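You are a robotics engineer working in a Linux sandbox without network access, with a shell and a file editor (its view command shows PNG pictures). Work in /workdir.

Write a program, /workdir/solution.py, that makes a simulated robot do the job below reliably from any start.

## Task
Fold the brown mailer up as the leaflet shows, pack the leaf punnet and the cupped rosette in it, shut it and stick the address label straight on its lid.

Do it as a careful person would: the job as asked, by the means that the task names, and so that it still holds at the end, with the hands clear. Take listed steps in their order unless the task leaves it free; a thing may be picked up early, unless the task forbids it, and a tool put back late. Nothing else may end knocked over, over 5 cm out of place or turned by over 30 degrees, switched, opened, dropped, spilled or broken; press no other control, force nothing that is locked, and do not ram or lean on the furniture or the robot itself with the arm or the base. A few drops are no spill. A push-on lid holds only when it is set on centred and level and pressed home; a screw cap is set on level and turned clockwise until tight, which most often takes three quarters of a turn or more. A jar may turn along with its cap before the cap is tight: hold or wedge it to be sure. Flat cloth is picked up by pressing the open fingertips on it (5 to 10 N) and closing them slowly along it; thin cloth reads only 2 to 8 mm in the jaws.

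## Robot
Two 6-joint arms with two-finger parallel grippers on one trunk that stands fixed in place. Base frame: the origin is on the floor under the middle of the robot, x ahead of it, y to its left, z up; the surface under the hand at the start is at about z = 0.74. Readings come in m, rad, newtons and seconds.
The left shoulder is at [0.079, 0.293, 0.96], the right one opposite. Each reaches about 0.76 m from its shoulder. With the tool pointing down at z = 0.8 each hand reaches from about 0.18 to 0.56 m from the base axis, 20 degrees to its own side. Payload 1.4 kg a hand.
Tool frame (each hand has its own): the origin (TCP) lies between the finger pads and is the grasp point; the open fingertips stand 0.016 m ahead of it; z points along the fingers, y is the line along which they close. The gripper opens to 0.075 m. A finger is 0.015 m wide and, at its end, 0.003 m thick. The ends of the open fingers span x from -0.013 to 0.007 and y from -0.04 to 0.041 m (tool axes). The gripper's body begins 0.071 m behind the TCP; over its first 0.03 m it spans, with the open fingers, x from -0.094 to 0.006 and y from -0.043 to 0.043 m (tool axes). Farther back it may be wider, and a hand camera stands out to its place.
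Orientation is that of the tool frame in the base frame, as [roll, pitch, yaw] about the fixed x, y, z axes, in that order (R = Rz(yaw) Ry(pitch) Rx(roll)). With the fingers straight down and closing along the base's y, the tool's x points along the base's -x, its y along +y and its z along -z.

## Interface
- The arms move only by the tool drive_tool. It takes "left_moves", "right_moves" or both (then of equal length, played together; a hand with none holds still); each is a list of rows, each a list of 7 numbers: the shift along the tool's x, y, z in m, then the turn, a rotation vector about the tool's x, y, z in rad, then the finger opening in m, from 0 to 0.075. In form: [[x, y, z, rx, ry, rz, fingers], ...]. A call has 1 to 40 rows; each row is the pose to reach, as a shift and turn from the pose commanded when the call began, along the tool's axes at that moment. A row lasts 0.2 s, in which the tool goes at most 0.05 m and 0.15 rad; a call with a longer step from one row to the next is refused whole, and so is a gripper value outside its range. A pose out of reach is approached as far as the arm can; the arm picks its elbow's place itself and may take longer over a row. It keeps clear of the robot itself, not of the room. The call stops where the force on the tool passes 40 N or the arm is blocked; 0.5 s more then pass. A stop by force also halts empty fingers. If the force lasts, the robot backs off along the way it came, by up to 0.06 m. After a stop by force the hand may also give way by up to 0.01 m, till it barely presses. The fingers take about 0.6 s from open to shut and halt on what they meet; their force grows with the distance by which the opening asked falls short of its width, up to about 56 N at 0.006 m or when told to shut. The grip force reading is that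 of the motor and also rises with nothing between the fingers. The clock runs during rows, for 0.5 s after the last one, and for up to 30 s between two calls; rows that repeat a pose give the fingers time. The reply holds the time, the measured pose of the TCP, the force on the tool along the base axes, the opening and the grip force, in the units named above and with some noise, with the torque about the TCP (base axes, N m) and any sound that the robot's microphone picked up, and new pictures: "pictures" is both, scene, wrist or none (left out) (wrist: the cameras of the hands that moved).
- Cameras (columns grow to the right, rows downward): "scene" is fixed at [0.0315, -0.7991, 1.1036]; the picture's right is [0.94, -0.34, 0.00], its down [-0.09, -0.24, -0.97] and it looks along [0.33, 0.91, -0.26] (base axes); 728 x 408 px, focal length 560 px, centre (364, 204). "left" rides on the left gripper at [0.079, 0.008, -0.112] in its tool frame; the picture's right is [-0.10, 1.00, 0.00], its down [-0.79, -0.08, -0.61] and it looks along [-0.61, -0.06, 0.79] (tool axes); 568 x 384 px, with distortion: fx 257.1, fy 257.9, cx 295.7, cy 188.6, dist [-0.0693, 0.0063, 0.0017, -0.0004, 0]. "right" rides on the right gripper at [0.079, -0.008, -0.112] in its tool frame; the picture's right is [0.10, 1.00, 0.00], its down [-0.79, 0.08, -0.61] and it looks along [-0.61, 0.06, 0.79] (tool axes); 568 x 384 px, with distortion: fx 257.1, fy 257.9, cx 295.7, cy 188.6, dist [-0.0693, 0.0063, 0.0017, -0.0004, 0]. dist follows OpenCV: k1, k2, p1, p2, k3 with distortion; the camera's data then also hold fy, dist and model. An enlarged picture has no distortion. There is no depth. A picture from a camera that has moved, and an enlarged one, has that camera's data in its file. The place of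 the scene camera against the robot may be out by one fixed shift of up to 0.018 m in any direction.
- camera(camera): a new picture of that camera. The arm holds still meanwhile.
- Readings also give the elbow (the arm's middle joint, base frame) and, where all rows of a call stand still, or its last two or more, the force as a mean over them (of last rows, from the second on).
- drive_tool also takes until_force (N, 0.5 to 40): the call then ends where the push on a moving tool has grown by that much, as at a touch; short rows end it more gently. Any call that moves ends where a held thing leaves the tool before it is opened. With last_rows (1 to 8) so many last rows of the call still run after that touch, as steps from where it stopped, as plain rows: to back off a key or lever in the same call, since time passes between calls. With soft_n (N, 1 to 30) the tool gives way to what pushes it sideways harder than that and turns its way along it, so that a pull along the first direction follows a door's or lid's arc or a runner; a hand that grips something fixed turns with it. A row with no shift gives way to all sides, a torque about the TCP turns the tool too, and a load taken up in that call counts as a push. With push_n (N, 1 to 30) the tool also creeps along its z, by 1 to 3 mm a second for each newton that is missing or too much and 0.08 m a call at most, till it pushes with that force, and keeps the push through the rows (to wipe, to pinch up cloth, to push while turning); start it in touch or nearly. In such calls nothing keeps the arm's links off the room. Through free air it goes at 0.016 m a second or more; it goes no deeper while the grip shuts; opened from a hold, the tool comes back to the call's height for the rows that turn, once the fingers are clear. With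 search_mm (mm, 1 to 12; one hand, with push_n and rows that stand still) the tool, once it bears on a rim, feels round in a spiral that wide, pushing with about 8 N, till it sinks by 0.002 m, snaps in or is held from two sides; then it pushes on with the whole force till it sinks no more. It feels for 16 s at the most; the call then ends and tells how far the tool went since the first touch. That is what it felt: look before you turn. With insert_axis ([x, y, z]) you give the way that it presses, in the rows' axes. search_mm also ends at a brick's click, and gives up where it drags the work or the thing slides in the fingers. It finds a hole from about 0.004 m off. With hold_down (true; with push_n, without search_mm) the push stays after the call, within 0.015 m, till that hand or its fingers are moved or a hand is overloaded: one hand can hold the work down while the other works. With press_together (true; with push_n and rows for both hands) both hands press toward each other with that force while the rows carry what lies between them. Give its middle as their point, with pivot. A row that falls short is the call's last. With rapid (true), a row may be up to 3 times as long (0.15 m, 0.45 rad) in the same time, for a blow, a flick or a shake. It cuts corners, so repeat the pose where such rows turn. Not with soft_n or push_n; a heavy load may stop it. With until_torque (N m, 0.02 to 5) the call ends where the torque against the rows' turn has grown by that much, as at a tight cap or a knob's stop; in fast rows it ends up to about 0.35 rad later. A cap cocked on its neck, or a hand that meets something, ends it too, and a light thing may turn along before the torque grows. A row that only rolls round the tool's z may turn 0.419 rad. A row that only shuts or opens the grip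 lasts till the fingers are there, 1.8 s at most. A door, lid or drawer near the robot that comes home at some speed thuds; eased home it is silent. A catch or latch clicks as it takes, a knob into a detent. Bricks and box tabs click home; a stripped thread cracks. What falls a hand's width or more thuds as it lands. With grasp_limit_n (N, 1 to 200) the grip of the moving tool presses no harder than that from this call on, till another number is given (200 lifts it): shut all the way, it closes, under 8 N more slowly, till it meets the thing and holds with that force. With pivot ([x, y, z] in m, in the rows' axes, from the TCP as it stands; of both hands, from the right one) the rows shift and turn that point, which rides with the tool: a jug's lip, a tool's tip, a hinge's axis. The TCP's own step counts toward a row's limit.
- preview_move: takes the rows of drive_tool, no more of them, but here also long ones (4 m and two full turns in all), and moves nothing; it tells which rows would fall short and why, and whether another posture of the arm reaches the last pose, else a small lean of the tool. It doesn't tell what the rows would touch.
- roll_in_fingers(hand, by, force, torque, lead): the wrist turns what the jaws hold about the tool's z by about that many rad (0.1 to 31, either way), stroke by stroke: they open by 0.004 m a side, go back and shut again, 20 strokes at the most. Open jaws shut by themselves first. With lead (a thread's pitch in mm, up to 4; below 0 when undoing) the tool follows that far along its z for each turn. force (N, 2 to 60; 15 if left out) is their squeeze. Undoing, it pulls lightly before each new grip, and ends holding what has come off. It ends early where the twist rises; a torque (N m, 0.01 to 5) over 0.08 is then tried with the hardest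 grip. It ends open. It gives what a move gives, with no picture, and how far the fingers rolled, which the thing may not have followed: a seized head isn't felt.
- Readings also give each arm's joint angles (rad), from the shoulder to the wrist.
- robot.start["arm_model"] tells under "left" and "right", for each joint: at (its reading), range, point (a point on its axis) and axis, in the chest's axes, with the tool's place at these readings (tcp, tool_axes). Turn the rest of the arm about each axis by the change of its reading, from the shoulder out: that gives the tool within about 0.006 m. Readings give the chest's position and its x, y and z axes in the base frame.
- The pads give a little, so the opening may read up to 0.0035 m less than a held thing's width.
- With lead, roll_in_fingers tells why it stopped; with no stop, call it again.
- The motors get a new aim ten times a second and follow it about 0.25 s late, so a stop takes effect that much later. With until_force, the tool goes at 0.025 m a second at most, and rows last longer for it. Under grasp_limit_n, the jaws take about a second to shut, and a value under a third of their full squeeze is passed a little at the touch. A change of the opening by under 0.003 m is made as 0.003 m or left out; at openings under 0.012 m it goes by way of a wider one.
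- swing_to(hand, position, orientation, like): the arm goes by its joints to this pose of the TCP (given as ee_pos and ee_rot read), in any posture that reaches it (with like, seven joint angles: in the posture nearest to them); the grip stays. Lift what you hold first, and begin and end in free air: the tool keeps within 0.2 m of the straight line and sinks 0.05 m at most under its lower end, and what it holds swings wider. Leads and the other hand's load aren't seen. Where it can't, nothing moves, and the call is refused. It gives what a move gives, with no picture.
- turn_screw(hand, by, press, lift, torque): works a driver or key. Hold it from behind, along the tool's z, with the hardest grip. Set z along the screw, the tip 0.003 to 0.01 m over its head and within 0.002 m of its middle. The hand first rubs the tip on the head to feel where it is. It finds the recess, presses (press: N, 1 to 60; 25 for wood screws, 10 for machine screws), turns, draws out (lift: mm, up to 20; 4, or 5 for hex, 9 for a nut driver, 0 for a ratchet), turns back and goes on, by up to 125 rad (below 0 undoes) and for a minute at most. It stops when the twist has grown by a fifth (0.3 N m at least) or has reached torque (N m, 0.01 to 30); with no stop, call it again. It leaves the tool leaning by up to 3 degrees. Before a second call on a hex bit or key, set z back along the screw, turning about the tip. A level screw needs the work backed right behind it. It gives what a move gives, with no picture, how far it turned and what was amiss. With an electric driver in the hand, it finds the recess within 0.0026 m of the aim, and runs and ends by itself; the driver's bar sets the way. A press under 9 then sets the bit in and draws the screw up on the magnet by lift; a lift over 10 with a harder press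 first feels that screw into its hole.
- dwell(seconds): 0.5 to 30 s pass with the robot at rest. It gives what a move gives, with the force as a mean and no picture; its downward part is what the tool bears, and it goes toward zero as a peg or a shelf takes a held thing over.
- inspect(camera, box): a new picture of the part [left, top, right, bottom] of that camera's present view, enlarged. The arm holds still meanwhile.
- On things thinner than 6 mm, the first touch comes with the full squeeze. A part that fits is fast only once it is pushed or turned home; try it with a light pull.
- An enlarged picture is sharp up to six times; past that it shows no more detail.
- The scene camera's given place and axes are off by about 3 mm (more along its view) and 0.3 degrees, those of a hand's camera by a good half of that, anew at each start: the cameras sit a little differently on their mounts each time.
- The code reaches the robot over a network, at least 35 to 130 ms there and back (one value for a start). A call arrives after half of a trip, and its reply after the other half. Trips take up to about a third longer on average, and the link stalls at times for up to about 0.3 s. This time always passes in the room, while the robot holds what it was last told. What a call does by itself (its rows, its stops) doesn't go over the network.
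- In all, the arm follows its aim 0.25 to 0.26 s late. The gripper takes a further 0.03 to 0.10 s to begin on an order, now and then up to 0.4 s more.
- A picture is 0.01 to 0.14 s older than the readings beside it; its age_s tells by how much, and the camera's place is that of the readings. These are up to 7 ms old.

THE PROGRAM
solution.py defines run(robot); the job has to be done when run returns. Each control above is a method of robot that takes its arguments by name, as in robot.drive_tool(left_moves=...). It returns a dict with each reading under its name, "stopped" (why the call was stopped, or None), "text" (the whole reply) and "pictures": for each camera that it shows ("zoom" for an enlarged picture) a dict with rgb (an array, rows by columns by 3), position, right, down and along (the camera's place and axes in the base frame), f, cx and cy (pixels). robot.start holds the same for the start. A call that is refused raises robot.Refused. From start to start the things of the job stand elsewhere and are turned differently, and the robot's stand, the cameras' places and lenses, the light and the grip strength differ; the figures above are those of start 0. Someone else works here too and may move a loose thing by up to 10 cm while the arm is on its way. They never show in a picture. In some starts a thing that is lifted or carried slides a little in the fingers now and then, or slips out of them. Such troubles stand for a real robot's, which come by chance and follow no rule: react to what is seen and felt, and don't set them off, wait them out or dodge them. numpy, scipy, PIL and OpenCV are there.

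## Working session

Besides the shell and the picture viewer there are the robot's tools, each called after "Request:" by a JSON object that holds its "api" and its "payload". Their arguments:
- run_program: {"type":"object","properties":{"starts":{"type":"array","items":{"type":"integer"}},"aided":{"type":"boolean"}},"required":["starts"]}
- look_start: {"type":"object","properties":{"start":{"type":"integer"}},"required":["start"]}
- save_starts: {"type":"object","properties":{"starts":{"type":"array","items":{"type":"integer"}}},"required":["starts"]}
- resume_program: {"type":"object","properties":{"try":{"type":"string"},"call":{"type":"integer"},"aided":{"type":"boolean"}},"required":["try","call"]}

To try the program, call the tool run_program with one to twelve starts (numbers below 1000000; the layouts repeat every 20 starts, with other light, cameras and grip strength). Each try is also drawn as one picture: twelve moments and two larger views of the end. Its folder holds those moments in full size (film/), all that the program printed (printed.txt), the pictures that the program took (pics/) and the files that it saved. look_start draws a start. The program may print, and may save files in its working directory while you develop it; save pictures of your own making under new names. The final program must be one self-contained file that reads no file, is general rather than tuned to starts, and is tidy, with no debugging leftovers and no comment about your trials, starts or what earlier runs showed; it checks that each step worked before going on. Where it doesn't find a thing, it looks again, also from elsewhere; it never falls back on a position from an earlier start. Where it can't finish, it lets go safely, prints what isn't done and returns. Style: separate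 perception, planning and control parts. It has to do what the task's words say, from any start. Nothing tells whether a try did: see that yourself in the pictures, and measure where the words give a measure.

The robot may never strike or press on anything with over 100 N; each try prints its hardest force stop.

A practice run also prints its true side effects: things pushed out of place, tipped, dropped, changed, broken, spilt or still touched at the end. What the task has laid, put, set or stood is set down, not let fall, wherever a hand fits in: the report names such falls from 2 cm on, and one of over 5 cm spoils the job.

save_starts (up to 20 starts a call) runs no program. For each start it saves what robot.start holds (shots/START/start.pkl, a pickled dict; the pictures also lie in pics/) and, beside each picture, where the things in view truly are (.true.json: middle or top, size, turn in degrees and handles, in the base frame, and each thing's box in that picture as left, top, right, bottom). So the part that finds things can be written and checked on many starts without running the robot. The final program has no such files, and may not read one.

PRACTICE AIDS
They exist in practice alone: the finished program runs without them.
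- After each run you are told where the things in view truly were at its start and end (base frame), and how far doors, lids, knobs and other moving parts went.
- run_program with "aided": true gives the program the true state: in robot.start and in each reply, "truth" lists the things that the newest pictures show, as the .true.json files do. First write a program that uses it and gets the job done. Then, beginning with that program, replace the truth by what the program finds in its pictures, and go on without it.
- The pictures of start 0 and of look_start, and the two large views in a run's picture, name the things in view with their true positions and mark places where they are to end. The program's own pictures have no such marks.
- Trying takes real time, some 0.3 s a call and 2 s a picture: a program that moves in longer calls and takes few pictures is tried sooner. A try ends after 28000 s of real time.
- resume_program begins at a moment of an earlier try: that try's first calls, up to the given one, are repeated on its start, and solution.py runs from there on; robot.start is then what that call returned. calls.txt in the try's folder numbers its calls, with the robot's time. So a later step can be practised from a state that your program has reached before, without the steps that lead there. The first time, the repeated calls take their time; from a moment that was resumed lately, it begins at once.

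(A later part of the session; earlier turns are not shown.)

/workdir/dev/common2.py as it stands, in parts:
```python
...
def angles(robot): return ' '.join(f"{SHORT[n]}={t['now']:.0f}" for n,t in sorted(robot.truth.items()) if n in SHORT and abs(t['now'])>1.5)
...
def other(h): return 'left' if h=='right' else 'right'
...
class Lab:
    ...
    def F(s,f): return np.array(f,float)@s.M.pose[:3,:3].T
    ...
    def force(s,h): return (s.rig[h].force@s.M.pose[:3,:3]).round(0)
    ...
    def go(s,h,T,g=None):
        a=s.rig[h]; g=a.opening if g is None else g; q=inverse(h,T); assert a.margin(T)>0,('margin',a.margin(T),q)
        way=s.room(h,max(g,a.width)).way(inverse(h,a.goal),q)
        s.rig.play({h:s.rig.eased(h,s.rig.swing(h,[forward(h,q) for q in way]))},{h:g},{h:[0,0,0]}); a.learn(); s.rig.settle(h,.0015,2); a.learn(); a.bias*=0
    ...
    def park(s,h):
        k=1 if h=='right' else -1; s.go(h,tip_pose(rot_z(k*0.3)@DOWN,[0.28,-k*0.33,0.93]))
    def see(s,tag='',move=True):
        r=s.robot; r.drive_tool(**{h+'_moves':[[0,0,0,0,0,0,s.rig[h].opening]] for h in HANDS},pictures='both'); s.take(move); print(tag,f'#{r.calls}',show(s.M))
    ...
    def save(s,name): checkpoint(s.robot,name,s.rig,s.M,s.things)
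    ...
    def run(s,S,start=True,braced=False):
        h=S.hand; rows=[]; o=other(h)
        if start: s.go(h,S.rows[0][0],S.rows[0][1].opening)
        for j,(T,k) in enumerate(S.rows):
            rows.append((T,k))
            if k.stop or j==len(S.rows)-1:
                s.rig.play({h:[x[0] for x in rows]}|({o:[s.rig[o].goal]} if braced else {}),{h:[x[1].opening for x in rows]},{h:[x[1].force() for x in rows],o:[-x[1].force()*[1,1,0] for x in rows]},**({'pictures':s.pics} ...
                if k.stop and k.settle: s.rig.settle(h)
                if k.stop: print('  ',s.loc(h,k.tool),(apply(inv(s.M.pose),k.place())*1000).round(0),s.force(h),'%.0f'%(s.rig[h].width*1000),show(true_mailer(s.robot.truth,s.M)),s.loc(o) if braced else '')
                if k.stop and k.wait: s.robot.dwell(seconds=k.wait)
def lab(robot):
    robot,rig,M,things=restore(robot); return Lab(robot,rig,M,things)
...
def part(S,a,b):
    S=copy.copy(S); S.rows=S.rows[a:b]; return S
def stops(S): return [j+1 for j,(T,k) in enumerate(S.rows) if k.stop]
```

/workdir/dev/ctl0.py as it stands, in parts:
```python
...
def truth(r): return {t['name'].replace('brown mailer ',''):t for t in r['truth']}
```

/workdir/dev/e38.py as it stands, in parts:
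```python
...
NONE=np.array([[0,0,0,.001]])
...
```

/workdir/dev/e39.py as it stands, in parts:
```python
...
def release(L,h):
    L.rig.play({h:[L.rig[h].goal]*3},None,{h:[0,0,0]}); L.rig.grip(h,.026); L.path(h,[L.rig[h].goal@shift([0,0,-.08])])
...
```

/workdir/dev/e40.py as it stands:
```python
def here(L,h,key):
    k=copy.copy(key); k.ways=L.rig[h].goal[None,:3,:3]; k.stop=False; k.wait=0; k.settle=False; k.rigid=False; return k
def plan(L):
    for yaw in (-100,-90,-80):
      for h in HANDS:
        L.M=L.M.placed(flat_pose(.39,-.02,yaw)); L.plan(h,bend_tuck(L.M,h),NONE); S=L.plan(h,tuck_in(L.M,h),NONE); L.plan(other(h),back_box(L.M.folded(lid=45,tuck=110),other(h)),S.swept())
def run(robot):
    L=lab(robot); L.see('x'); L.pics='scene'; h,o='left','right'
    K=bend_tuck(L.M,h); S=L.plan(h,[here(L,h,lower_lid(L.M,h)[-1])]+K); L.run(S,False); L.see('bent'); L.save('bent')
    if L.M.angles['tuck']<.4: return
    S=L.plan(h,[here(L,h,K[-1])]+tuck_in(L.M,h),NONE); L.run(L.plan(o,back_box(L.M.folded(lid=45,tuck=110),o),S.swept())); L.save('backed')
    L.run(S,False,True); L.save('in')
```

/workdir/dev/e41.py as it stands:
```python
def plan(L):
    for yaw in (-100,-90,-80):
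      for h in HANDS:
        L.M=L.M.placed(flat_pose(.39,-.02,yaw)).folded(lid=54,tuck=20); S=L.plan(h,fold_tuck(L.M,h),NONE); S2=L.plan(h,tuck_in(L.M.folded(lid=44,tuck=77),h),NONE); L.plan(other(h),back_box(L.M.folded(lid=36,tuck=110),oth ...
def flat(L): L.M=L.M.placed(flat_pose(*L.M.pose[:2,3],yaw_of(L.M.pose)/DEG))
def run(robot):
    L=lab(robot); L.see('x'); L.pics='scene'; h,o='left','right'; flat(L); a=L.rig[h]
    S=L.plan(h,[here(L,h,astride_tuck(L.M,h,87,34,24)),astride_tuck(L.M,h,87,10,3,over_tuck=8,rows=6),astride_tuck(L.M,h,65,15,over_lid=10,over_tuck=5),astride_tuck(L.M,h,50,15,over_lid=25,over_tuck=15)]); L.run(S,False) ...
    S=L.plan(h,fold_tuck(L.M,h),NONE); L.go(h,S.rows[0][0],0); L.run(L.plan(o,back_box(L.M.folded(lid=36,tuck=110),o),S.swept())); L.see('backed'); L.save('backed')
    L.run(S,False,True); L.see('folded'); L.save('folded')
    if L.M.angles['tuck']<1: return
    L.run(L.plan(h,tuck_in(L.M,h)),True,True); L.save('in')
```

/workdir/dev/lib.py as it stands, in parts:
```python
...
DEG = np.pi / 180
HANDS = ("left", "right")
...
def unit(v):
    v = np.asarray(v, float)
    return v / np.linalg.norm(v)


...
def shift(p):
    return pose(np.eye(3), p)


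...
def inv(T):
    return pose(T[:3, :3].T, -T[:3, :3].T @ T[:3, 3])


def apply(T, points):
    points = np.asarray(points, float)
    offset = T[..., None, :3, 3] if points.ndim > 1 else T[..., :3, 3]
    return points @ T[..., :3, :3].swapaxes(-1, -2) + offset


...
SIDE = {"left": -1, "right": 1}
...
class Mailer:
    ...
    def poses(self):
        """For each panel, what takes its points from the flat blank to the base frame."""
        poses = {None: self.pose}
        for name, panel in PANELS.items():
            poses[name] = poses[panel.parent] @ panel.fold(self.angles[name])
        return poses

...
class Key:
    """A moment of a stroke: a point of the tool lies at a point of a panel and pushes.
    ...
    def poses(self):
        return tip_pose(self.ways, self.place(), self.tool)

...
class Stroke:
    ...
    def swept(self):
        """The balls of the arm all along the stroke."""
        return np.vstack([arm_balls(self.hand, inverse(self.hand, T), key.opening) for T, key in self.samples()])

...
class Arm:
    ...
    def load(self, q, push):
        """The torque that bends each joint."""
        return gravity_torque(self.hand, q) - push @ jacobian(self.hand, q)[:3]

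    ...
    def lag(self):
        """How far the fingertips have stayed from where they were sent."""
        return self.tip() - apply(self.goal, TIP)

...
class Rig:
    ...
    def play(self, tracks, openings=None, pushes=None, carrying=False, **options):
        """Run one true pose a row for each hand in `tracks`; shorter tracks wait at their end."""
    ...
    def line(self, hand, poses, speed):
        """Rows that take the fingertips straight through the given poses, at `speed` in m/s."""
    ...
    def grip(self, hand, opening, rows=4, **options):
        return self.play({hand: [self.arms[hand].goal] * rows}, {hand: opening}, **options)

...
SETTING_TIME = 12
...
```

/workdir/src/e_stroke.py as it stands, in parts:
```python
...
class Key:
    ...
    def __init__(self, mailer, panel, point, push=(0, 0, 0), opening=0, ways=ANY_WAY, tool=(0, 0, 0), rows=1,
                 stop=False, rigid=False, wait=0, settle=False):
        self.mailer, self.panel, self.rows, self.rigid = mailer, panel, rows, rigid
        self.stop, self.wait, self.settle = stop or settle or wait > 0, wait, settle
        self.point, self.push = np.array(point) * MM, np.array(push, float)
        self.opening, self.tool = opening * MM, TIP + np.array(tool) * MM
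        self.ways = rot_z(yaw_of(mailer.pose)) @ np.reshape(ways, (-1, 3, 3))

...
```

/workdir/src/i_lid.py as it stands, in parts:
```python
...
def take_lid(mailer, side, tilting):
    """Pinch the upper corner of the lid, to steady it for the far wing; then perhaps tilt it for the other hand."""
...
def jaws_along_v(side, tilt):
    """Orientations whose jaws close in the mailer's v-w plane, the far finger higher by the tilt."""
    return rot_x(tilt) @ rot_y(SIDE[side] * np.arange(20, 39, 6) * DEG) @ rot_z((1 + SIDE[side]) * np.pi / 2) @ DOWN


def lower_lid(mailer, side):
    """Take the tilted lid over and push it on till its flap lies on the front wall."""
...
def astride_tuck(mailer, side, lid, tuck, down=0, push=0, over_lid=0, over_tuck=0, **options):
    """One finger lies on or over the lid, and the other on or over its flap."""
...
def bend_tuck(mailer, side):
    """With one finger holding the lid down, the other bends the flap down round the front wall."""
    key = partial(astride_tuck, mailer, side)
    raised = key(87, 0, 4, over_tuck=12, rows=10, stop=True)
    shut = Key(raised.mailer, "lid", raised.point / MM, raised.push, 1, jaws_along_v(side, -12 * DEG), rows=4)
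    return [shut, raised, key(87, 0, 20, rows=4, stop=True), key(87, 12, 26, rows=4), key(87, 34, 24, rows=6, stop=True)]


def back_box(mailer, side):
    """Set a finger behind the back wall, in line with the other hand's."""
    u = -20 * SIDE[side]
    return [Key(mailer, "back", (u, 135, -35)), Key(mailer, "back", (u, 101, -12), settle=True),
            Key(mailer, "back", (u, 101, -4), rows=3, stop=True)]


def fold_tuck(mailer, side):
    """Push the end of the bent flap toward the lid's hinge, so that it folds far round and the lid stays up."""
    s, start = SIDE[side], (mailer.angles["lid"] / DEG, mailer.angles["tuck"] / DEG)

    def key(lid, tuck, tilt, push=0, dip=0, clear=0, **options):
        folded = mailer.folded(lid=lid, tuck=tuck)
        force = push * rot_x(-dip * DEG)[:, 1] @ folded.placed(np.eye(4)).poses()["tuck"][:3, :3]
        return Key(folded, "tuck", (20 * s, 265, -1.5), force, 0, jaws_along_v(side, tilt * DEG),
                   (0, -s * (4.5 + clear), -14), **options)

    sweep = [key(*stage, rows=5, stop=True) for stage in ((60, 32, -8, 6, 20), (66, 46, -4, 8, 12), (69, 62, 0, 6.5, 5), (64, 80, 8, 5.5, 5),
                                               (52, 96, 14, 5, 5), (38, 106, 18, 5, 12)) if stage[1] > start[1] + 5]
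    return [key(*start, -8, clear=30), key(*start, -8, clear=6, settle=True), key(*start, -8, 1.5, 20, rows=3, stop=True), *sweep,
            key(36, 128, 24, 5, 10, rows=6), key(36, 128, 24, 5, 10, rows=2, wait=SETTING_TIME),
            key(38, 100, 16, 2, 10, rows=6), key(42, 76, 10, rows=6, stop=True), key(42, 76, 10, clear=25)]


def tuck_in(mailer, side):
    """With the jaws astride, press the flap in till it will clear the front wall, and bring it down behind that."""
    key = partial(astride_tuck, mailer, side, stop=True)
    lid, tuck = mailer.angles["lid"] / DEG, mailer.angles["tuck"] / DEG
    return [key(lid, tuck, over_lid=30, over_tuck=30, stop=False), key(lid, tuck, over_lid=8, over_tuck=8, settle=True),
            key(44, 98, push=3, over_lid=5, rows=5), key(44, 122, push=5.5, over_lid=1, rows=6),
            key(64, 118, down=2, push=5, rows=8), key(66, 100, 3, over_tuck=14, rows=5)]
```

Request:
{"api": "resume_program", "payload": {"try": "083_start1", "call": 462, "aided": true}}

```text
start 1: the program ran to its end; ended at 1145 s after 18 calls; force stops 0; side effects: none; picture: runs/084_start1/film.png
truly, at the start (base frame, m): brown mailer middle [0.282, -0.097, 0.741], turned -84.0 degrees; leaf punnet middle [0.357, 0.23, 0.76], turned -59.0 degrees; brown mailer inside top [0.286, -0.096, 0.743], turned -84.0 degrees; cupped rosette middle [0.442, 0.282, 0.763], turned -59.0 degrees; address label middle [0.419, -0.427, 0.815], turned -106.0 degrees; brown mailer right back ear middle [0.371, -0.189, 0.741], turned to 0.0 degrees (shut 90.0, open 0.0); brown mailer right outer wall middle [0.294, -0.211, 0.741], turned to -0.0 degrees (shut 90.0, open 0.0); brown mailer left inner wall middle [0.264, 0.086, 0.741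], turned to -0.0 degrees (shut 90.0, open 0.0); brown mailer right wall top middle [0.298, -0.246, 0.741], turned to -0.0 degrees (shut 90.0, open 0.0); brown mailer left wall top middle [0.267, 0.052, 0.741], turned to -0.0 degrees (shut 90.0, open 0.0); brown mailer back wall middle [0.363, -0.088, 0.741], turned to -0.0 degrees (shut 90.0, open 0.0); brown mailer right inner wall middle [0.301, -0.28, 0.741], turned to -0.0 degrees (shut 90.0, open 0.0); brown mailer right lid wing middle [0.45, -0.175, 0.741], turned to 0.0 degrees (shut 90.0, open 0.0); brown mailer left outer wall middle [0.271, 0.018, 0.741], turned to -0.0 degrees (shut 90.0, open 0.0); brown mailer left back ear middle [0.351, 0.012, 0.741], turned to 0.0 degrees (shut 90.0, open 0.0); brown mailer right front ear middle [0.214, -0.206, 0.741], turned to -0.0 degrees (shut 90.0, open 0.0)
truly, at the end (base frame, m): brown mailer middle [0.383, -0.001, 0.741], turned -108.0 degrees; leaf punnet middle [0.373, -0.027, 0.751], turned -18.0 degrees; cupped rosette middle [0.404, 0.038, 0.754], turned -19.0 degrees; address label middle [0.419, -0.427, 0.815], turned -106.0 degrees; small brown potting board middle [0.4, 0.257, 0.746], turned -59.0 degrees; label feeder middle [0.464, -0.439, 0.777], turned -106.0 degrees; brown mailer right wall top middle [0.359, -0.077, 0.804], turned to 94.1 degrees (shut 90.0, open 0.0); brown mailer right lid wing middle [0.358, -0.066, 0.804], turned to 95.5 degrees (shut 90.0, open 0.0); brown mailer right outer wall middle [0.358, -0.08, 0.773], turned to 89.6 degrees (shut 90.0, open 0.0); brown mailer left wall top middle [0.408, 0.076, 0.805], turned to 88.2 degrees (shut 90.0, open 0.0); brown mailer left lid wing middle [0.401, 0.069, 0.804], turned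 to 91.7 degrees (shut 90.0, open 0.0); brown mailer left outer wall middle [0.409, 0.079, 0.773], turned to 89.6 degrees (shut 90.0, open 0.0); brown mailer tuck flap middle [0.344, 0.012, 0.817], turned to 107.0 degrees (shut 90.0, open 0.0); brown mailer lid middle [0.388, -0.002, 0.825], turned to 63.6 degrees (shut 90.0, open 0.0); brown mailer front wall middle [0.337, 0.014, 0.773], turned to 90.2 degrees (shut 90.0, open 0.0); brown mailer back wall middle [0.429, -0.015, 0.773], turned to 90.9 degrees (shut 90.0, open 0.0)
truly, parts that move: brown mailer right back ear turns from 90 (shut) to 0 (open) degrees: 0 at the start, 0 to 89.4 on the way, 89.4 at the end; brown mailer right outer wall turns from 90 (shut) to 0 (open) degrees: -0 at the start, -0 to 89.6 on the way, 89.6 at the end; brown mailer left inner wall turns from 90 (shut) to 0 (open) degrees: -0 at the start, -0 to -0 on the way, -0 at the end; brown mailer right wall top turns from 90 (shut) to 0 (open) degrees: -0 at the start, -0 to 94.3 on the way, 94.1 at the end; brown mailer left wall top turns from 90 (shut) to 0 (open) degrees: -0 at the start, -0 to 88.5 on the way, 88.2 at the end; brown mailer back wall turns from 90 (shut) to 0 (open) degrees: -0 at the start, -0 to 91.3 on the way, 90.9 at the end; brown mailer right inner wall turns from 90 (shut) to 0 (open) degrees: -0 at the start, -0 to 85.3 on the way, 85.3 at the end; brown mailer right lid wing turns from 90 (shut) to 0 (open) degrees: 0 at the start, 0 to 96.5 on the way, 95.5 at the end
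x #463 F=90 B=91 L=66 T=106 lw=92 rw=96 (393 -5 0 -111.3)
 plan 1.7 23 rows (1,216,30) (1,192,26) (0,171,24) (0,169,20) (0,169,20) (0,169,20) {}
   [-23.  -6.  77.] [-20. -11.  79.] [-0. -2.  1.] 56 F=90 B=91 L=77 T=100 lw=92 rw=96 (385 -1 0 -108.6) 
   [-22.  -9.  72.] [-20. -13.  68.] [-2. -2.  8.] 56 F=90 B=91 L=81 T=100 lw=92 rw=96 (384 -1 0 -108.1) 
   [-22.  -9.  72.] [-20. -13.  63.] [-0.  0. 16.] 56 F=90 B=91 L=82 T=99 lw=92 rw=96 (384 -1 0 -108.1) 
   [-22.  -8.  72.] [-20. -13.  63.] [-1. -3. 22.] 56 F=90 B=91 L=82 T=99 lw=92 rw=96 (384 -1 -0 -108.1) 
   [-22.  -8.  72.] [-20. -13.  65.] [-1. -1.  1.] 56 F=90 B=91 L=82 T=100 lw=92 rw=96 (384 -1 0 -108.1) 
up #471 F=90 B=91 L=64 T=107 lw=92 rw=96 (383 -1 0 -108.0)
checkpoint shut call 471
end #478 F=90 B=91 L=64 T=107 lw=92 rw=96 (383 -1 -0 -108.0)
end #479 F=90 B=91 L=64 T=107 lw=92 rw=96 (383 -1 -0 -108.0)
{'name': 'brown mailer', 'centre': [0.383, -0.001, 0.741], 'size': [0.166, 0.098, 0.003], 'yaw': -108.0, 'tilt': 0, 'foot_top_z': [0.74, 0.743]}
{'name': 'address label', 'centre': [0.419, -0.427, 0.815], 'size': [0.062, 0.072, 0.0], 'yaw': -106.0, 'tilt': 0, 'foot_top_z': [0.815, 0.816]}
{'name': 'label feeder', 'centre': [0.464, -0.439, 0.777], 'size': [0.12, 0.118, 0.075], 'yaw': -106.0, 'tilt': 0, 'foot_top_z': [0.74, 0.815]}
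{'name': 'brown mailer tuck flap', 'centre': [0.344, 0.012, 0.817], 'handles': [[0.341, 0.013, 0.797]], 'moves': 'turns', 'axis': [-0.31, -0.95, 0.0], 'pivot': [0.348, 0.011, 0.845], 'now': 107.0, 'shut_open': [90.0, 0.0]}
{'name': 'brown mailer lid', 'centre': [0.388, -0.002, 0.825], 'moves': 'turns', 'axis': [-0.31, -0.95, 0.0], 'pivot': [0.429, -0.015, 0.804], 'now': 63.6, 'shut_open': [90.0, 0.0]}
checkpoint parked call 479
```

```bash
cd /workdir
python3 - <<'E'
s=open('src/i_lid.py').read()
a=s.index("    sweep = [key(*stage, rows=5, stop=True) for stage in ((60, 32")
b=s.index("def tuck_in")
s=s[:a]+'''    sweep = [key(*stage, rows=5, stop=True) for stage in ((60, 32, -8, 5.5, 20), (64, 48, -4, 6, 14), (64, 68, 2, 4, 8),
                                                          (54, 90, 12, 3.2, 8), (40, 106, 18, 3, 12)) if stage[1] > start[1] + 5]
    return [key(*start, -8, clear=30), key(*start, -8, clear=6, settle=True), key(*start, -8, 1.5, 20, rows=3), *sweep,
            key(38, 126, 24, 3, 10, rows=6, stop=True), key(40, 96, 16, 1.5, 10, rows=6), key(42, 68, 10, rows=6, stop=True),
            key(42, 68, 10, clear=25)]


'''+s[b:]
a=s.index("            key(44, 98, push=3")
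s=s[:a]+'''            key(44, 98, push=2.5, over_lid=5, rows=5), key(44, 120, push=4, over_lid=1, rows=6),
            key(64, 116, down=2, push=3.5, rows=8), key(66, 100, 3, over_tuck=14, rows=5)]


def shut_lid(mailer, side, force):
    """Press the lid home with the finger that lies on it."""
    s = SIDE[side]

    def key(lid, down, w=-1.5, **options):
        folded = mailer.folded(lid=lid, tuck=180 - lid)
        return Key(folded, "lid", (20 * s, 176, w), -down * folded.poses()["lid"][2, :3], 57, jaws_along_v(side, -4 * DEG),
                   (0, -s * 28.5, 0), **options)

    return [key(76, 3, rows=5), key(86, 5, rows=4, stop=True), key(90, force / 2, rows=4, stop=True), key(90, force, rows=4, stop=True),
            key(90, 0, rows=3), key(90, 0, -45)]
'''
open('src/i_lid.py','w').write(s)
E
cd dev; cat > e42.py <<'E'
def lidall(L,h):
    o=other(h)
    H=L.plan(o,take_lid(L.M,o,True),NONE,False); n=stops(H); L.run(part(H,n[0]-1,None),False); L.see('tilted')
    K=lower_lid(L.M,h); S=L.plan(h,K[:3],None,False); L.run(S); release(L,o); L.park(o); L.see('released'); flat(L)
    K=lower_lid(L.M,h); S=L.plan(h,[here(L,h,K[2])]+K[3:]+bend_tuck(L.M,h)); L.run(S,False); L.see('bent'); flat(L)
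    S=L.plan(h,[here(L,h,astride_tuck(L.M,h,87,34,24)),astride_tuck(L.M,h,87,10,3,over_tuck=8,rows=6),astride_tuck(L.M,h,65,15,over_lid=10,over_tuck=5),astride_tuck(L.M,h,50,15,over_lid=25,over_tuck=15)],None,False); L.run(S,False); L.see('free')
    S=L.plan(h,fold_tuck(L.M,h),NONE,False); L.go(h,S.rows[0][0],0); L.run(L.plan(o,back_box(L.M.folded(lid=36,tuck=110),o),S.swept(),False)); L.see('backed'); L.save('backed')
    S=L.plan(h,fold_tuck(L.M,h),NONE,False); L.run(S,False,True); L.see('folded'); L.save('folded')
    if L.M.angles['tuck']<.9: return
    K=tuck_in(L.M,h); L.run(L.plan(h,K,None,False),True,True); L.see('in'); L.save('in'); flat(L)
    b=L.rig[o]; L.rig.play({o:L.rig.line(o,[shift(L.F([0,.02,0]))@b.goal],.05)},None,{o:[0,0,0]})
    L.run(L.plan(h,[here(L,h,tuck_in(L.M,h)[-1])]+shut_lid(L.M,h,18),NONE,False),False); L.see('up'); L.park(h); L.park(o); L.robot.dwell(seconds=20); L.see('end'); L.save('parked')
    for n,t in L.robot.truth.items():
        if 'label' in n or 'top' in n and 'wall' not in n: print(t)
def run(robot):
    L=lab(robot); L.see('x'); L.pics='scene'; h,o='left','right'; flat(L); a=L.rig[h]
    L.run(L.plan(h,[Key(L.M,'base',(22,-30,80)),Key(L.M,'base',(22,-12,26),settle=True),Key(L.M,'base',(22,-12,17.5),(0,0,-3),rows=4),Key(L.M,'base',(22,0,17.5),(0,2,-3),rows=6,stop=True),Key(L.M,'base',(22,0,30)),Key(L.M,'base',(22,-30,80))])); L.park(h); L.see('n')
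    t=L.robot.truth.get('leaf punnet'); print(t and apply(inv(L.M.pose),t['centre'])*1000)
    L.rig.play({o:[L.rig[o].goal]*3},None,{o:[0,0,0]}); L.rig.grip(o,.03); lidall(L,h)
E
python3 build.py ../runs/077_start1/ck_wings.pkz common2.py e38.py e39.py e40.py e41.py e42.py
```

```text
(no output)
```

Request:
{"api": "resume_program", "payload": {"try": "077_start1", "call": 382, "aided": true}}

```text
start 1: the program ran to its end; ended at 1142 s after 99 calls; force stops 0; side effects: none; picture: runs/085_start1/film.png
truly, at the start (base frame, m): brown mailer middle [0.282, -0.097, 0.741], turned -84.0 degrees; leaf punnet middle [0.357, 0.23, 0.76], turned -59.0 degrees; brown mailer inside top [0.286, -0.096, 0.743], turned -84.0 degrees; cupped rosette middle [0.442, 0.282, 0.763], turned -59.0 degrees; address label middle [0.419, -0.427, 0.815], turned -106.0 degrees; brown mailer right back ear middle [0.371, -0.189, 0.741], turned to 0.0 degrees (shut 90.0, open 0.0); brown mailer right outer wall middle [0.294, -0.211, 0.741], turned to -0.0 degrees (shut 90.0, open 0.0); brown mailer left inner wall middle [0.264, 0.086, 0.741], turned to -0.0 degrees (shut 90.0, open 0.0); brown mailer right wall top middle [0.298, -0.246, 0.741], turned to -0.0 degrees (shut 90.0, open 0.0); brown mailer left wall top middle [0.267, 0.052, 0.741], turned to -0.0 degrees (shut 90.0, open 0.0); brown mailer back wall middle [0.363, -0.088, 0.741], turned to -0.0 degrees (shut 90.0, open 0.0); brown mailer right inner wall middle [0.301, -0.28, 0.741], turned to -0.0 degrees (shut 90.0, open 0.0); brown mailer right lid wing middle [0.45, -0.175, 0.741], turned to 0.0 degrees (shut 90.0, open 0.0); brown mailer left outer wall middle [0.271, 0.018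, 0.741], turned to -0.0 degrees (shut 90.0, open 0.0); brown mailer left back ear middle [0.351, 0.012, 0.741], turned to 0.0 degrees (shut 90.0, open 0.0); brown mailer right front ear middle [0.214, -0.206, 0.741], turned to -0.0 degrees (shut 90.0, open 0.0)
truly, at the end (base frame, m): brown mailer middle [0.434, -0.029, 0.741], turned -96.0 degrees; leaf punnet middle [0.431, -0.058, 0.751], turned -6.0 degrees; cupped rosette middle [0.461, 0.008, 0.754], turned -6.0 degrees; address label middle [0.419, -0.427, 0.815], turned -106.0 degrees; small brown potting board middle [0.4, 0.257, 0.746], turned -59.0 degrees; label feeder middle [0.464, -0.439, 0.777], turned -106.0 degrees; brown mailer right wall top middle [0.426, -0.109, 0.804], turned to 94.1 degrees (shut 90.0, open 0.0); brown mailer right lid wing middle [0.423, -0.098, 0.812], turned to 95.6 degrees (shut 90.0, open 0.0); brown mailer right outer wall middle [0.426, -0.112, 0.773], turned to 89.6 degrees (shut 90.0, open 0.0); brown mailer tuck flap middle [0.378, -0.023, 0.849], turned to 52.7 degrees (shut 90.0, open 0.0); brown mailer left wall top middle [0.443, 0.051, 0.805], turned to 88.4 degrees (shut 90.0, open 0.0); brown mailer left lid wing middle [0.438, 0.042, 0.812], turned to 91.7 degrees (shut 90.0, open 0.0); brown mailer lid middle [0.443, -0.03, 0.831], turned to 54.3 degrees (shut 90.0, open 0.0); brown mailer left outer wall middle [0.443, 0.054, 0.773], turned to 89.6 degrees (shut 90.0, open 0.0); brown mailer front wall middle [0.386, -0.024, 0.773], turned to 90.8 degrees (shut 90.0, open 0.0); brown mailer left inner wall middle [0.443, 0.047, 0.774], turned to 90.9 degrees (shut 90.0, open 0.0)
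truly, parts that move: brown mailer right back ear turns from 90 (shut) to 0 (open) degrees: 0 at the start, 0 to 0 on the way, 0 at the end; brown mailer right outer wall turns from 90 (shut) to 0 (open) degrees: -0 at the start, -0 to 89.6 on the way, 89.6 at the end; brown mailer left inner wall turns from 90 (shut) to 0 (open) degrees: -0 at the start, -0 to 90.9 on the way, 90.9 at the end; brown mailer right wall top turns from 90 (shut) to 0 (open) degrees: -0 at the start, -0 to 94.5 on the way, 94.1 at the end; brown mailer left wall top turns from 90 (shut) to 0 (open) degrees: -0 at the start, -0 to 88.7 on the way, 88.4 at the end; brown mailer back wall turns from 90 (shut) to 0 (open) degrees: -0 at the start, -0 to 91.3 on the way, 91.1 at the end; brown mailer right inner wall turns from 90 (shut) to 0 (open) degrees: -0 at the start, -0 to 85.2 on the way, 85.2 at the end; brown mailer right lid wing turns from 90 (shut) to 0 (open) degrees: 0 at the start, 0 to 96.6 on the way, 95.6 at the end
l 444
   [-20. -83. 140.] [-20. -83. 140.] [ 0. -0. -1.] 0 F=91 B=90 L=54 T=14 lw=92 rw=96 (427 -17 0 -100.3) [-22.  54.  54.]
   [-20. -96. 107.] [-20. -92. 108.] [-0. -4.  3.] 0 F=91 B=90 L=62 T=29 lw=92 rw=96 (426 -18 0 -99.3) [-23.  53.  53.]
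   [-21. -98.  82.] [-20. -92.  83.] [ 0. -4.  1.] 0 F=91 B=90 L=69 T=37 lw=92 rw=96 (426 -18 0 -99.8) [-23.  53.  53.]
   [-23. -96.  62.] [-20. -81.  65.] [-0. -2.  0.] 0 F=91 B=90 L=77 T=38 lw=92 rw=96 (428 -17 0 -100.5) [-23.  55.  53.]
   [-27. -88.  60.] [-20. -64.  71.] [ 1. -2. -1.] 0 F=91 B=90 L=77 T=40 lw=92 rw=96 (434 -17 0 -102.5) [-22.  61.  53.]
   [-21. -50.  85.] [-20. -47.  87.] [ 1.  0. -1.] 0 F=91 B=90 L=45 T=98 lw=92 rw=96 (433 -20 0 -100.3) [-21.  61.  53.]
   [-21. -24.  82.] [-20. -28.  81.] [ 0. -2.  2.] 0 F=91 B=90 L=39 T=128 lw=92 rw=96 (431 -18 1 -102.1) [-21.  59.  53.]
   [-17. -70. 113.] [-20. -71. 114.] [-0. -1. -1.] 0 F=91 B=90 L=43 T=67 lw=92 rw=96 (429 -20 0 -100.4) [-20.  57.  52.]
folded #457 F=91 B=90 L=43 T=66 lw=92 rw=96 (429 -20 0 -100.4)
checkpoint folded call 457
   [-20.  13. 113.] [-20.  13. 114.] [-1. -6. -1.] 67 F=90 B=90 L=48 T=57 lw=92 rw=96 (413 -27 0 -90.0) [-23.  54.  53.]
   [-21. -50. 101.] [-20. -42. 101.] [ 1. -0.  2.] 54 F=91 B=90 L=66 T=59 lw=92 rw=96 (427 -26 -0 -92.8) [-24.  51.  52.]
   [-25. -47.  91.] [-20. -29.  94.] [ 0. -3.  3.] 40 F=91 B=90 L=72 T=65 lw=92 rw=96 (431 -26 0 -96.3) [-23.  56.  53.]
   [-24. -45.  67.] [-20. -38.  65.] [-2. -9. 11.] 40 F=91 B=91 L=85 T=61 lw=92 rw=96 (438 -29 0 -97.4) [-21.  63.  53.]
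   [-26.  -9.  81.] [-20.  -7.  89.] [-1. -2.  1.] 57 F=91 B=91 L=78 T=59 lw=92 rw=96 (436 -27 0 -96.9) [-22.  61.  53.]
in #467 F=91 B=91 L=77 T=59 lw=92 rw=96 (436 -27 -0 -96.8)
checkpoint in call 467
   [-28.  -9.  71.] [-20. -17.  67.] [-3. -3.  8.] 57 F=91 B=91 L=85 T=55 lw=92 rw=96 (436 -28 0 -96.8) 
   [-27.  -9.  70.] [-20. -17.  63.] [-3. -4. 11.] 57 F=91 B=91 L=86 T=49 lw=92 rw=96 (436 -28 0 -96.8) 
   [-27.  -8.  70.] [-20. -17.  63.] [-1. -2. 20.] 57 F=91 B=91 L=86 T=44 lw=92 rw=96 (437 -28 0 -96.9) 
up #473 F=91 B=91 L=55 T=53 lw=92 rw=96 (434 -29 0 -96.2)
end #481 F=91 B=91 L=54 T=53 lw=92 rw=96 (434 -29 -0 -96.2)
checkpoint parked call 481
{'name': 'address label', 'centre': [0.419, -0.427, 0.815], 'size': [0.062, 0.072, 0.0], 'yaw': -106.0, 'tilt': 0, 'foot_top_z': [0.815, 0.816]}
{'name': 'label feeder', 'centre': [0.464, -0.439, 0.777], 'size': [0.12, 0.118, 0.075], 'yaw': -106.0, 'tilt': 0, 'foot_top_z': [0.74, 0.815]}
```

```bash
cd /workdir && python3 - <<'E'
s=open('src/i_lid.py').read()
a=s.index("    sweep = [key(*stage, rows=5, stop=True) for stage in ((60, 32")
b=s.index("def tuck_in")
s=s[:a]+'''    sweep = [key(*stage, rows=5, stop=True) for stage in ((60, 32, -8, 6, 20), (55, 55, -6, 6.5, 17), (48, 80, 0, 4.5, 17),
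                                                          (40, 105, 10, 3.4, 17)) if stage[1] > start[1] + 5]
    return [key(*start, -8, clear=30), key(*start, -8, clear=6, settle=True), key(*start, -8, 1.5, 20, rows=3), *sweep,
            key(37, 132, 16, 3.2, 17, rows=6, insist=True, wait=SETTING_TIME), key(38, 104, 12, 1.5, 10, rows=6),
            key(42, 78, 10, rows=6, stop=True), key(42, 78, 10, clear=25), key(42, 78, 10, clear=25, above=60)]


'''+s[b:]
s=s.replace("def key(lid, tuck, tilt, push=0, dip=0, clear=0, **options):","def key(lid, tuck, tilt, push=0, dip=0, clear=0, above=0, **options):").replace("(0, -s * (4.5 + clear), -14)","(0, -s * (4.5 + clear), above - 14)")
s=s.replace("key(44, 120, push=4, over_lid=1, rows=6)","key(44, 120, push=4, over_lid=1, rows=6, insist=True)")
open('src/i_lid.py','w').write(s)
s=open('src/e_stroke.py').read()
s=s.replace("wait=0, settle=False):","wait=0, settle=False, insist=False):").replace("self.stop, self.wait, self.settle = stop or settle or wait > 0, wait, settle","self.stop, self.wait, self.settle, self.insist = stop or settle or insist or wait > 0, wait, settle, insist")
open('src/e_stroke.py','w').write(s)
s=open('dev/common2.py').read()
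s=s.replace("                if k.stop: print(","""                if k.stop and k.insist:
                    for _ in range(6):
                        d=unit(k.force()*[1,1,0]); short=(s.rig[o].lag()-s.rig[h].lag())@d; print('    short %.0f'%(short*1000),s.rig[h].push@d)
                        if short<.006: break
                        f=s.rig[h].push+d*min(1.5,.4+short*50); s.rig.play({x:[s.rig[x].goal]*4 for x in HANDS},None,{h:f,o:-f*[1,1,0]})
                if k.stop: print(""")
open('dev/common2.py','w').write(s)
s=open('dev/e42.py').read()
s=s.replace("    S=L.plan(h,fold_tuck(L.M,h),NONE,False); L.run(S,False,True)","    tuckall(L,h)\ndef tuckall(L,h):\n    o=other(h); S=L.plan(h,fold_tuck(L.M,h),NONE,False); L.run(S,False,True)")
s=s.replace("if L.M.angles['tuck']<.9: return","if L.M.angles['tuck']<1.15: return")
s=s[:s.index("def run(robot)")]+"def run(robot):\n    L=lab(robot); L.see('x'); L.pics='scene'; flat(L); t=L.robot.truth.get('leaf punnet'); print(t and apply(inv(L.M.pose),t['centre'])*1000); tuckall(L,'left')\n"
open('dev/e42.py','w').write(s)
E
grep -n "^\[\|punnet" runs/085_start1/printed.txt | head; cd dev; python3 build.py ../runs/085_start1/ck_backed.pkz common2.py e38.py e39.py e40.py e41.py e42.py
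```

```text
6:[23.68 -0.02  9.38]
```

Request:
{"api": "resume_program", "payload": {"try": "085_start1", "call": 444, "aided": true}}

```text
start 1: the program ran to its end; ended at 1155 s after 40 calls; force stops 0; side effects: none; picture: runs/086_start1/film.png
truly, at the start (base frame, m): brown mailer middle [0.282, -0.097, 0.741], turned -84.0 degrees; leaf punnet middle [0.357, 0.23, 0.76], turned -59.0 degrees; brown mailer inside top [0.286, -0.096, 0.743], turned -84.0 degrees; cupped rosette middle [0.442, 0.282, 0.763], turned -59.0 degrees; address label middle [0.419, -0.427, 0.815], turned -106.0 degrees; brown mailer right back ear middle [0.371, -0.189, 0.741], turned to 0.0 degrees (shut 90.0, open 0.0); brown mailer right outer wall middle [0.294, -0.211, 0.741], turned to -0.0 degrees (shut 90.0, open 0.0); brown mailer left inner wall middle [0.264, 0.086, 0.741], turned to -0.0 degrees (shut 90.0, open 0.0); brown mailer right wall top middle [0.298, -0.246, 0.741], turned to -0.0 degrees (shut 90.0, open 0.0); brown mailer left wall top middle [0.267, 0.052, 0.741], turned to -0.0 degrees (shut 90.0, open 0.0); brown mailer back wall middle [0.363, -0.088, 0.741], turned to -0.0 degrees (shut 90.0, open 0.0); brown mailer right inner wall middle [0.301, -0.28, 0.741], turned to -0.0 degrees (shut 90.0, open 0.0); brown mailer right lid wing middle [0.45, -0.175, 0.741], turned to 0.0 degrees (shut 90.0, open 0.0); brown mailer left outer wall middle [0.271, 0.018, 0.741], turned to -0.0 degrees (shut 90.0, open 0.0); brown mailer left back ear middle [0.351, 0.012, 0.741], turned to 0.0 degrees (shut 90.0, open 0.0); brown mailer right front ear middle [0.214, -0.206, 0.741], turned to -0.0 degrees (shut 90.0, open 0.0)
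truly, at the end (base frame, m): address label middle [0.419, -0.427, 0.815], turned -106.0 degrees; small brown potting board middle [0.4, 0.257, 0.746], turned -59.0 degrees; label feeder middle [0.464, -0.439, 0.777], turned -106.0 degrees; brown mailer right wall top middle [0.396, -0.089, 0.804], turned to 94.2 degrees (shut 90.0, open 0.0); brown mailer right outer wall middle [0.395, -0.092, 0.773], turned to 89.6 degrees (shut 90.0, open 0.0); brown mailer right inner wall middle [0.396, -0.085, 0.773], turned to 85.2 degrees (shut 90.0, open 0.0); brown mailer left wall top middle [0.412, 0.071, 0.805], turned to 88.5 degrees (shut 90.0, open 0.0); brown mailer right lid wing middle [0.398, -0.078, 0.78], turned to 95.7 degrees (shut 90.0, open 0.0); brown mailer left outer wall middle [0.412, 0.074, 0.773], turned to 89.6 degrees (shut 90.0, open 0.0); brown mailer left inner wall middle [0.412, 0.067, 0.774], turned to 90.9 degrees (shut 90.0, open 0.0); brown mailer lid middle [0.404, -0.009, 0.803], turned to 91.0 degrees (shut 90.0, open 0.0); brown mailer front wall middle [0.355, -0.004, 0.773], turned to 89.2 degrees (shut 90.0, open 0.0); brown mailer tuck flap middle [0.358, -0.004, 0.773], turned to 88.7 degrees (shut 90.0, open 0.0); brown mailer back wall middle [0.452, -0.014, 0.773], turned to 91.2 degrees (shut 90.0, open 0.0)
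truly, parts that move: brown mailer right back ear turns from 90 (shut) to 0 (open) degrees: 0 at the start, 0 to 89.4 on the way, 89.4 at the end; brown mailer right outer wall turns from 90 (shut) to 0 (open) degrees: -0 at the start, -0 to 89.6 on the way, 89.6 at the end; brown mailer left inner wall turns from 90 (shut) to 0 (open) degrees: -0 at the start, -0 to 90.9 on the way, 90.9 at the end; brown mailer right wall top turns from 90 (shut) to 0 (open) degrees: -0 at the start, -0 to 94.5 on the way, 94.2 at the end; brown mailer left wall top turns from 90 (shut) to 0 (open) degrees: -0 at the start, -0 to 88.7 on the way, 88.5 at the end; brown mailer back wall turns from 90 (shut) to 0 (open) degrees: -0 at the start, -0 to 91.3 on the way, 91.2 at the end; brown mailer right inner wall turns from 90 (shut) to 0 (open) degrees: -0 at the start, -0 to 85.2 on the way, 85.2 at the end; brown mailer right lid wing turns from 90 (shut) to 0 (open) degrees: 0 at the start, 0 to 96.6 on the way, 95.7 at the end
[25.29 -1.45  9.5 ]
   [-20. -85. 137.] [-20. -83. 140.] [-2. -2.  1.] 0 F=91 B=90 L=54 T=14 lw=92 rw=96 (427 -17 0 -100.3) [-22.  54.  53.]
   [-22. -93. 110.] [-20. -92. 108.] [-0. -5.  4.] 0 F=91 B=90 L=60 T=31 lw=92 rw=96 (426 -17 0 -100.3) [-23.  54.  53.]
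   [-22. -85.  98.] [-20. -85.  97.] [ 1. -4.  3.] 0 F=91 B=90 L=54 T=58 lw=92 rw=96 (426 -17 0 -100.5) [-23.  53.  53.]
   [-21. -57.  93.] [-20. -69.  90.] [ 1.  1. -0.] 0 F=91 B=90 L=38 T=104 lw=92 rw=96 (418 -16 0 -101.0) [-21.  47.  52.]
   [-21. -43.  87.] [-20. -47.  87.] [1. 1. 0.] 0 F=91 B=90 L=38 T=119 lw=92 rw=96 (417 -15 2 -101.5) tilt u0 v2 [-21.  47.  52.]
    short -10 3.0601752190817133
   [-22. -16.  84.] [-20. -21.  81.] [-0. -3.  3.] 0 F=91 B=90 L=38 T=144 lw=92 rw=96 (415 -13 4 -103.3) tilt u-0 v5 [-21.  48.  52.]
   [-20. -68. 103.] [-20. -67. 104.] [ 1.  2. -2.] 0 F=91 B=90 L=43 T=88 lw=92 rw=96 (420 -17 -0 -101.6) [-21.  50.  53.]
folded #459 F=91 B=90 L=43 T=88 lw=92 rw=96 (420 -17 0 -101.6)
checkpoint folded call 459
   [-21.  13. 112.] [-20.  14. 114.] [-0. -0.  2.] 62 F=91 B=90 L=43 T=88 lw=92 rw=96 (420 -17 0 -101.6) [-23.  57.  54.]
   [-20. -38. 101.] [-20. -42. 101.] [ 0.  3. -1.] 54 F=91 B=90 L=49 T=107 lw=92 rw=96 (422 -16 -0 -102.2) [-25.  57.  54.]
    short -16 4.175811464126427
   [-19. -15. 105.] [-20. -29.  94.] [ 0. -0.  0.] 39 F=91 B=90 L=42 T=144 lw=92 rw=96 (420 -17 2 -102.0) tilt u-0 v2 [-25.  57.  54.]
   [-19. -33.  69.] [-20. -38.  65.] [ 0. -2.  3.] 39 F=91 B=90 L=58 T=130 lw=92 rw=96 (419 -16 0 -101.5) [-25.  54.  54.]
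   [-23.  -5.  86.] [-20.  -7.  89.] [-2. -3.  2.] 57 F=90 B=90 L=67 T=106 lw=92 rw=96 (412 -13 -0 -99.2) [-24.  56.  54.]
in #472 F=90 B=90 L=69 T=105 lw=92 rw=96 (411 -12 0 -98.7)
checkpoint in call 472
   [-22.  -9.  67.] [-20. -16.  68.] [-2. -2.  4.] 57 F=90 B=91 L=90 T=89 lw=92 rw=96 (404 -9 0 -95.8) 
   [-22.  -9.  65.] [-20. -16.  64.] [-2. -2. 10.] 57 F=89 B=91 L=92 T=89 lw=92 rw=96 (404 -9 -0 -95.8) 
   [-22.  -8.  66.] [-20. -16.  64.] [-0. -1. 16.] 57 F=89 B=91 L=92 T=89 lw=92 rw=96 (404 -9 -0 -95.8) 
up #478 F=89 B=91 L=91 T=89 lw=92 rw=96 (404 -9 0 -95.8)
end #484 F=89 B=91 L=91 T=89 lw=92 rw=96 (404 -9 0 -95.8)
checkpoint parked call 484
{'name': 'address label', 'centre': [0.419, -0.427, 0.815], 'size': [0.062, 0.072, 0.0], 'yaw': -106.0, 'tilt': 0, 'foot_top_z': [0.815, 0.816]}
{'name': 'label feeder', 'centre': [0.464, -0.439, 0.777], 'size': [0.12, 0.118, 0.075], 'yaw': -106.0, 'tilt': 0, 'foot_top_z': [0.74, 0.815]}
```

```bash
cd /workdir
grep -n "heard\|click" runs/086_start1/log.txt | head; ls runs/086_start1 runs/086_start1/film | head -40; python3 - <<'E'
import json
for s in (0,1):
    for t in json.load(open(f'/workdir/shots/{s}/pics/000_scene.true.json'))['things']:
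        if 'label' in t['name'] or 'leaflet' in t['name']: print(t)
E
```

```text
runs/086_start1:
calls.txt
ck_folded.pkz
ck_in.pkz
ck_parked.pkz
film
film.png
log.txt
pics
printed.txt
solution.py

runs/086_start1/film:
00_934s.png
01_1042s.png
02_1060s.png
03_1069s.png
04_1072s.png
05_1090s.png
06_1099s.png
07_1108s.png
08_1112s.png
09_1118s.png
10_1123s.png
11_1155s.png
{'name': 'address label', 'centre': [0.339, -0.344, 0.815], 'size': [0.062, 0.072, 0.0], 'yaw': -90.0, 'tilt': 0, 'foot_top_z': [0.815, 0.816], 'box': [451, 312, 544, 352]}
{'name': 'address label', 'centre': [0.419, -0.427, 0.815], 'size': [0.062, 0.072, 0.0], 'yaw': -106.0, 'tilt': 0, 'foot_top_z': [0.815, 0.816], 'box': [413, 320, 486, 360]}
```

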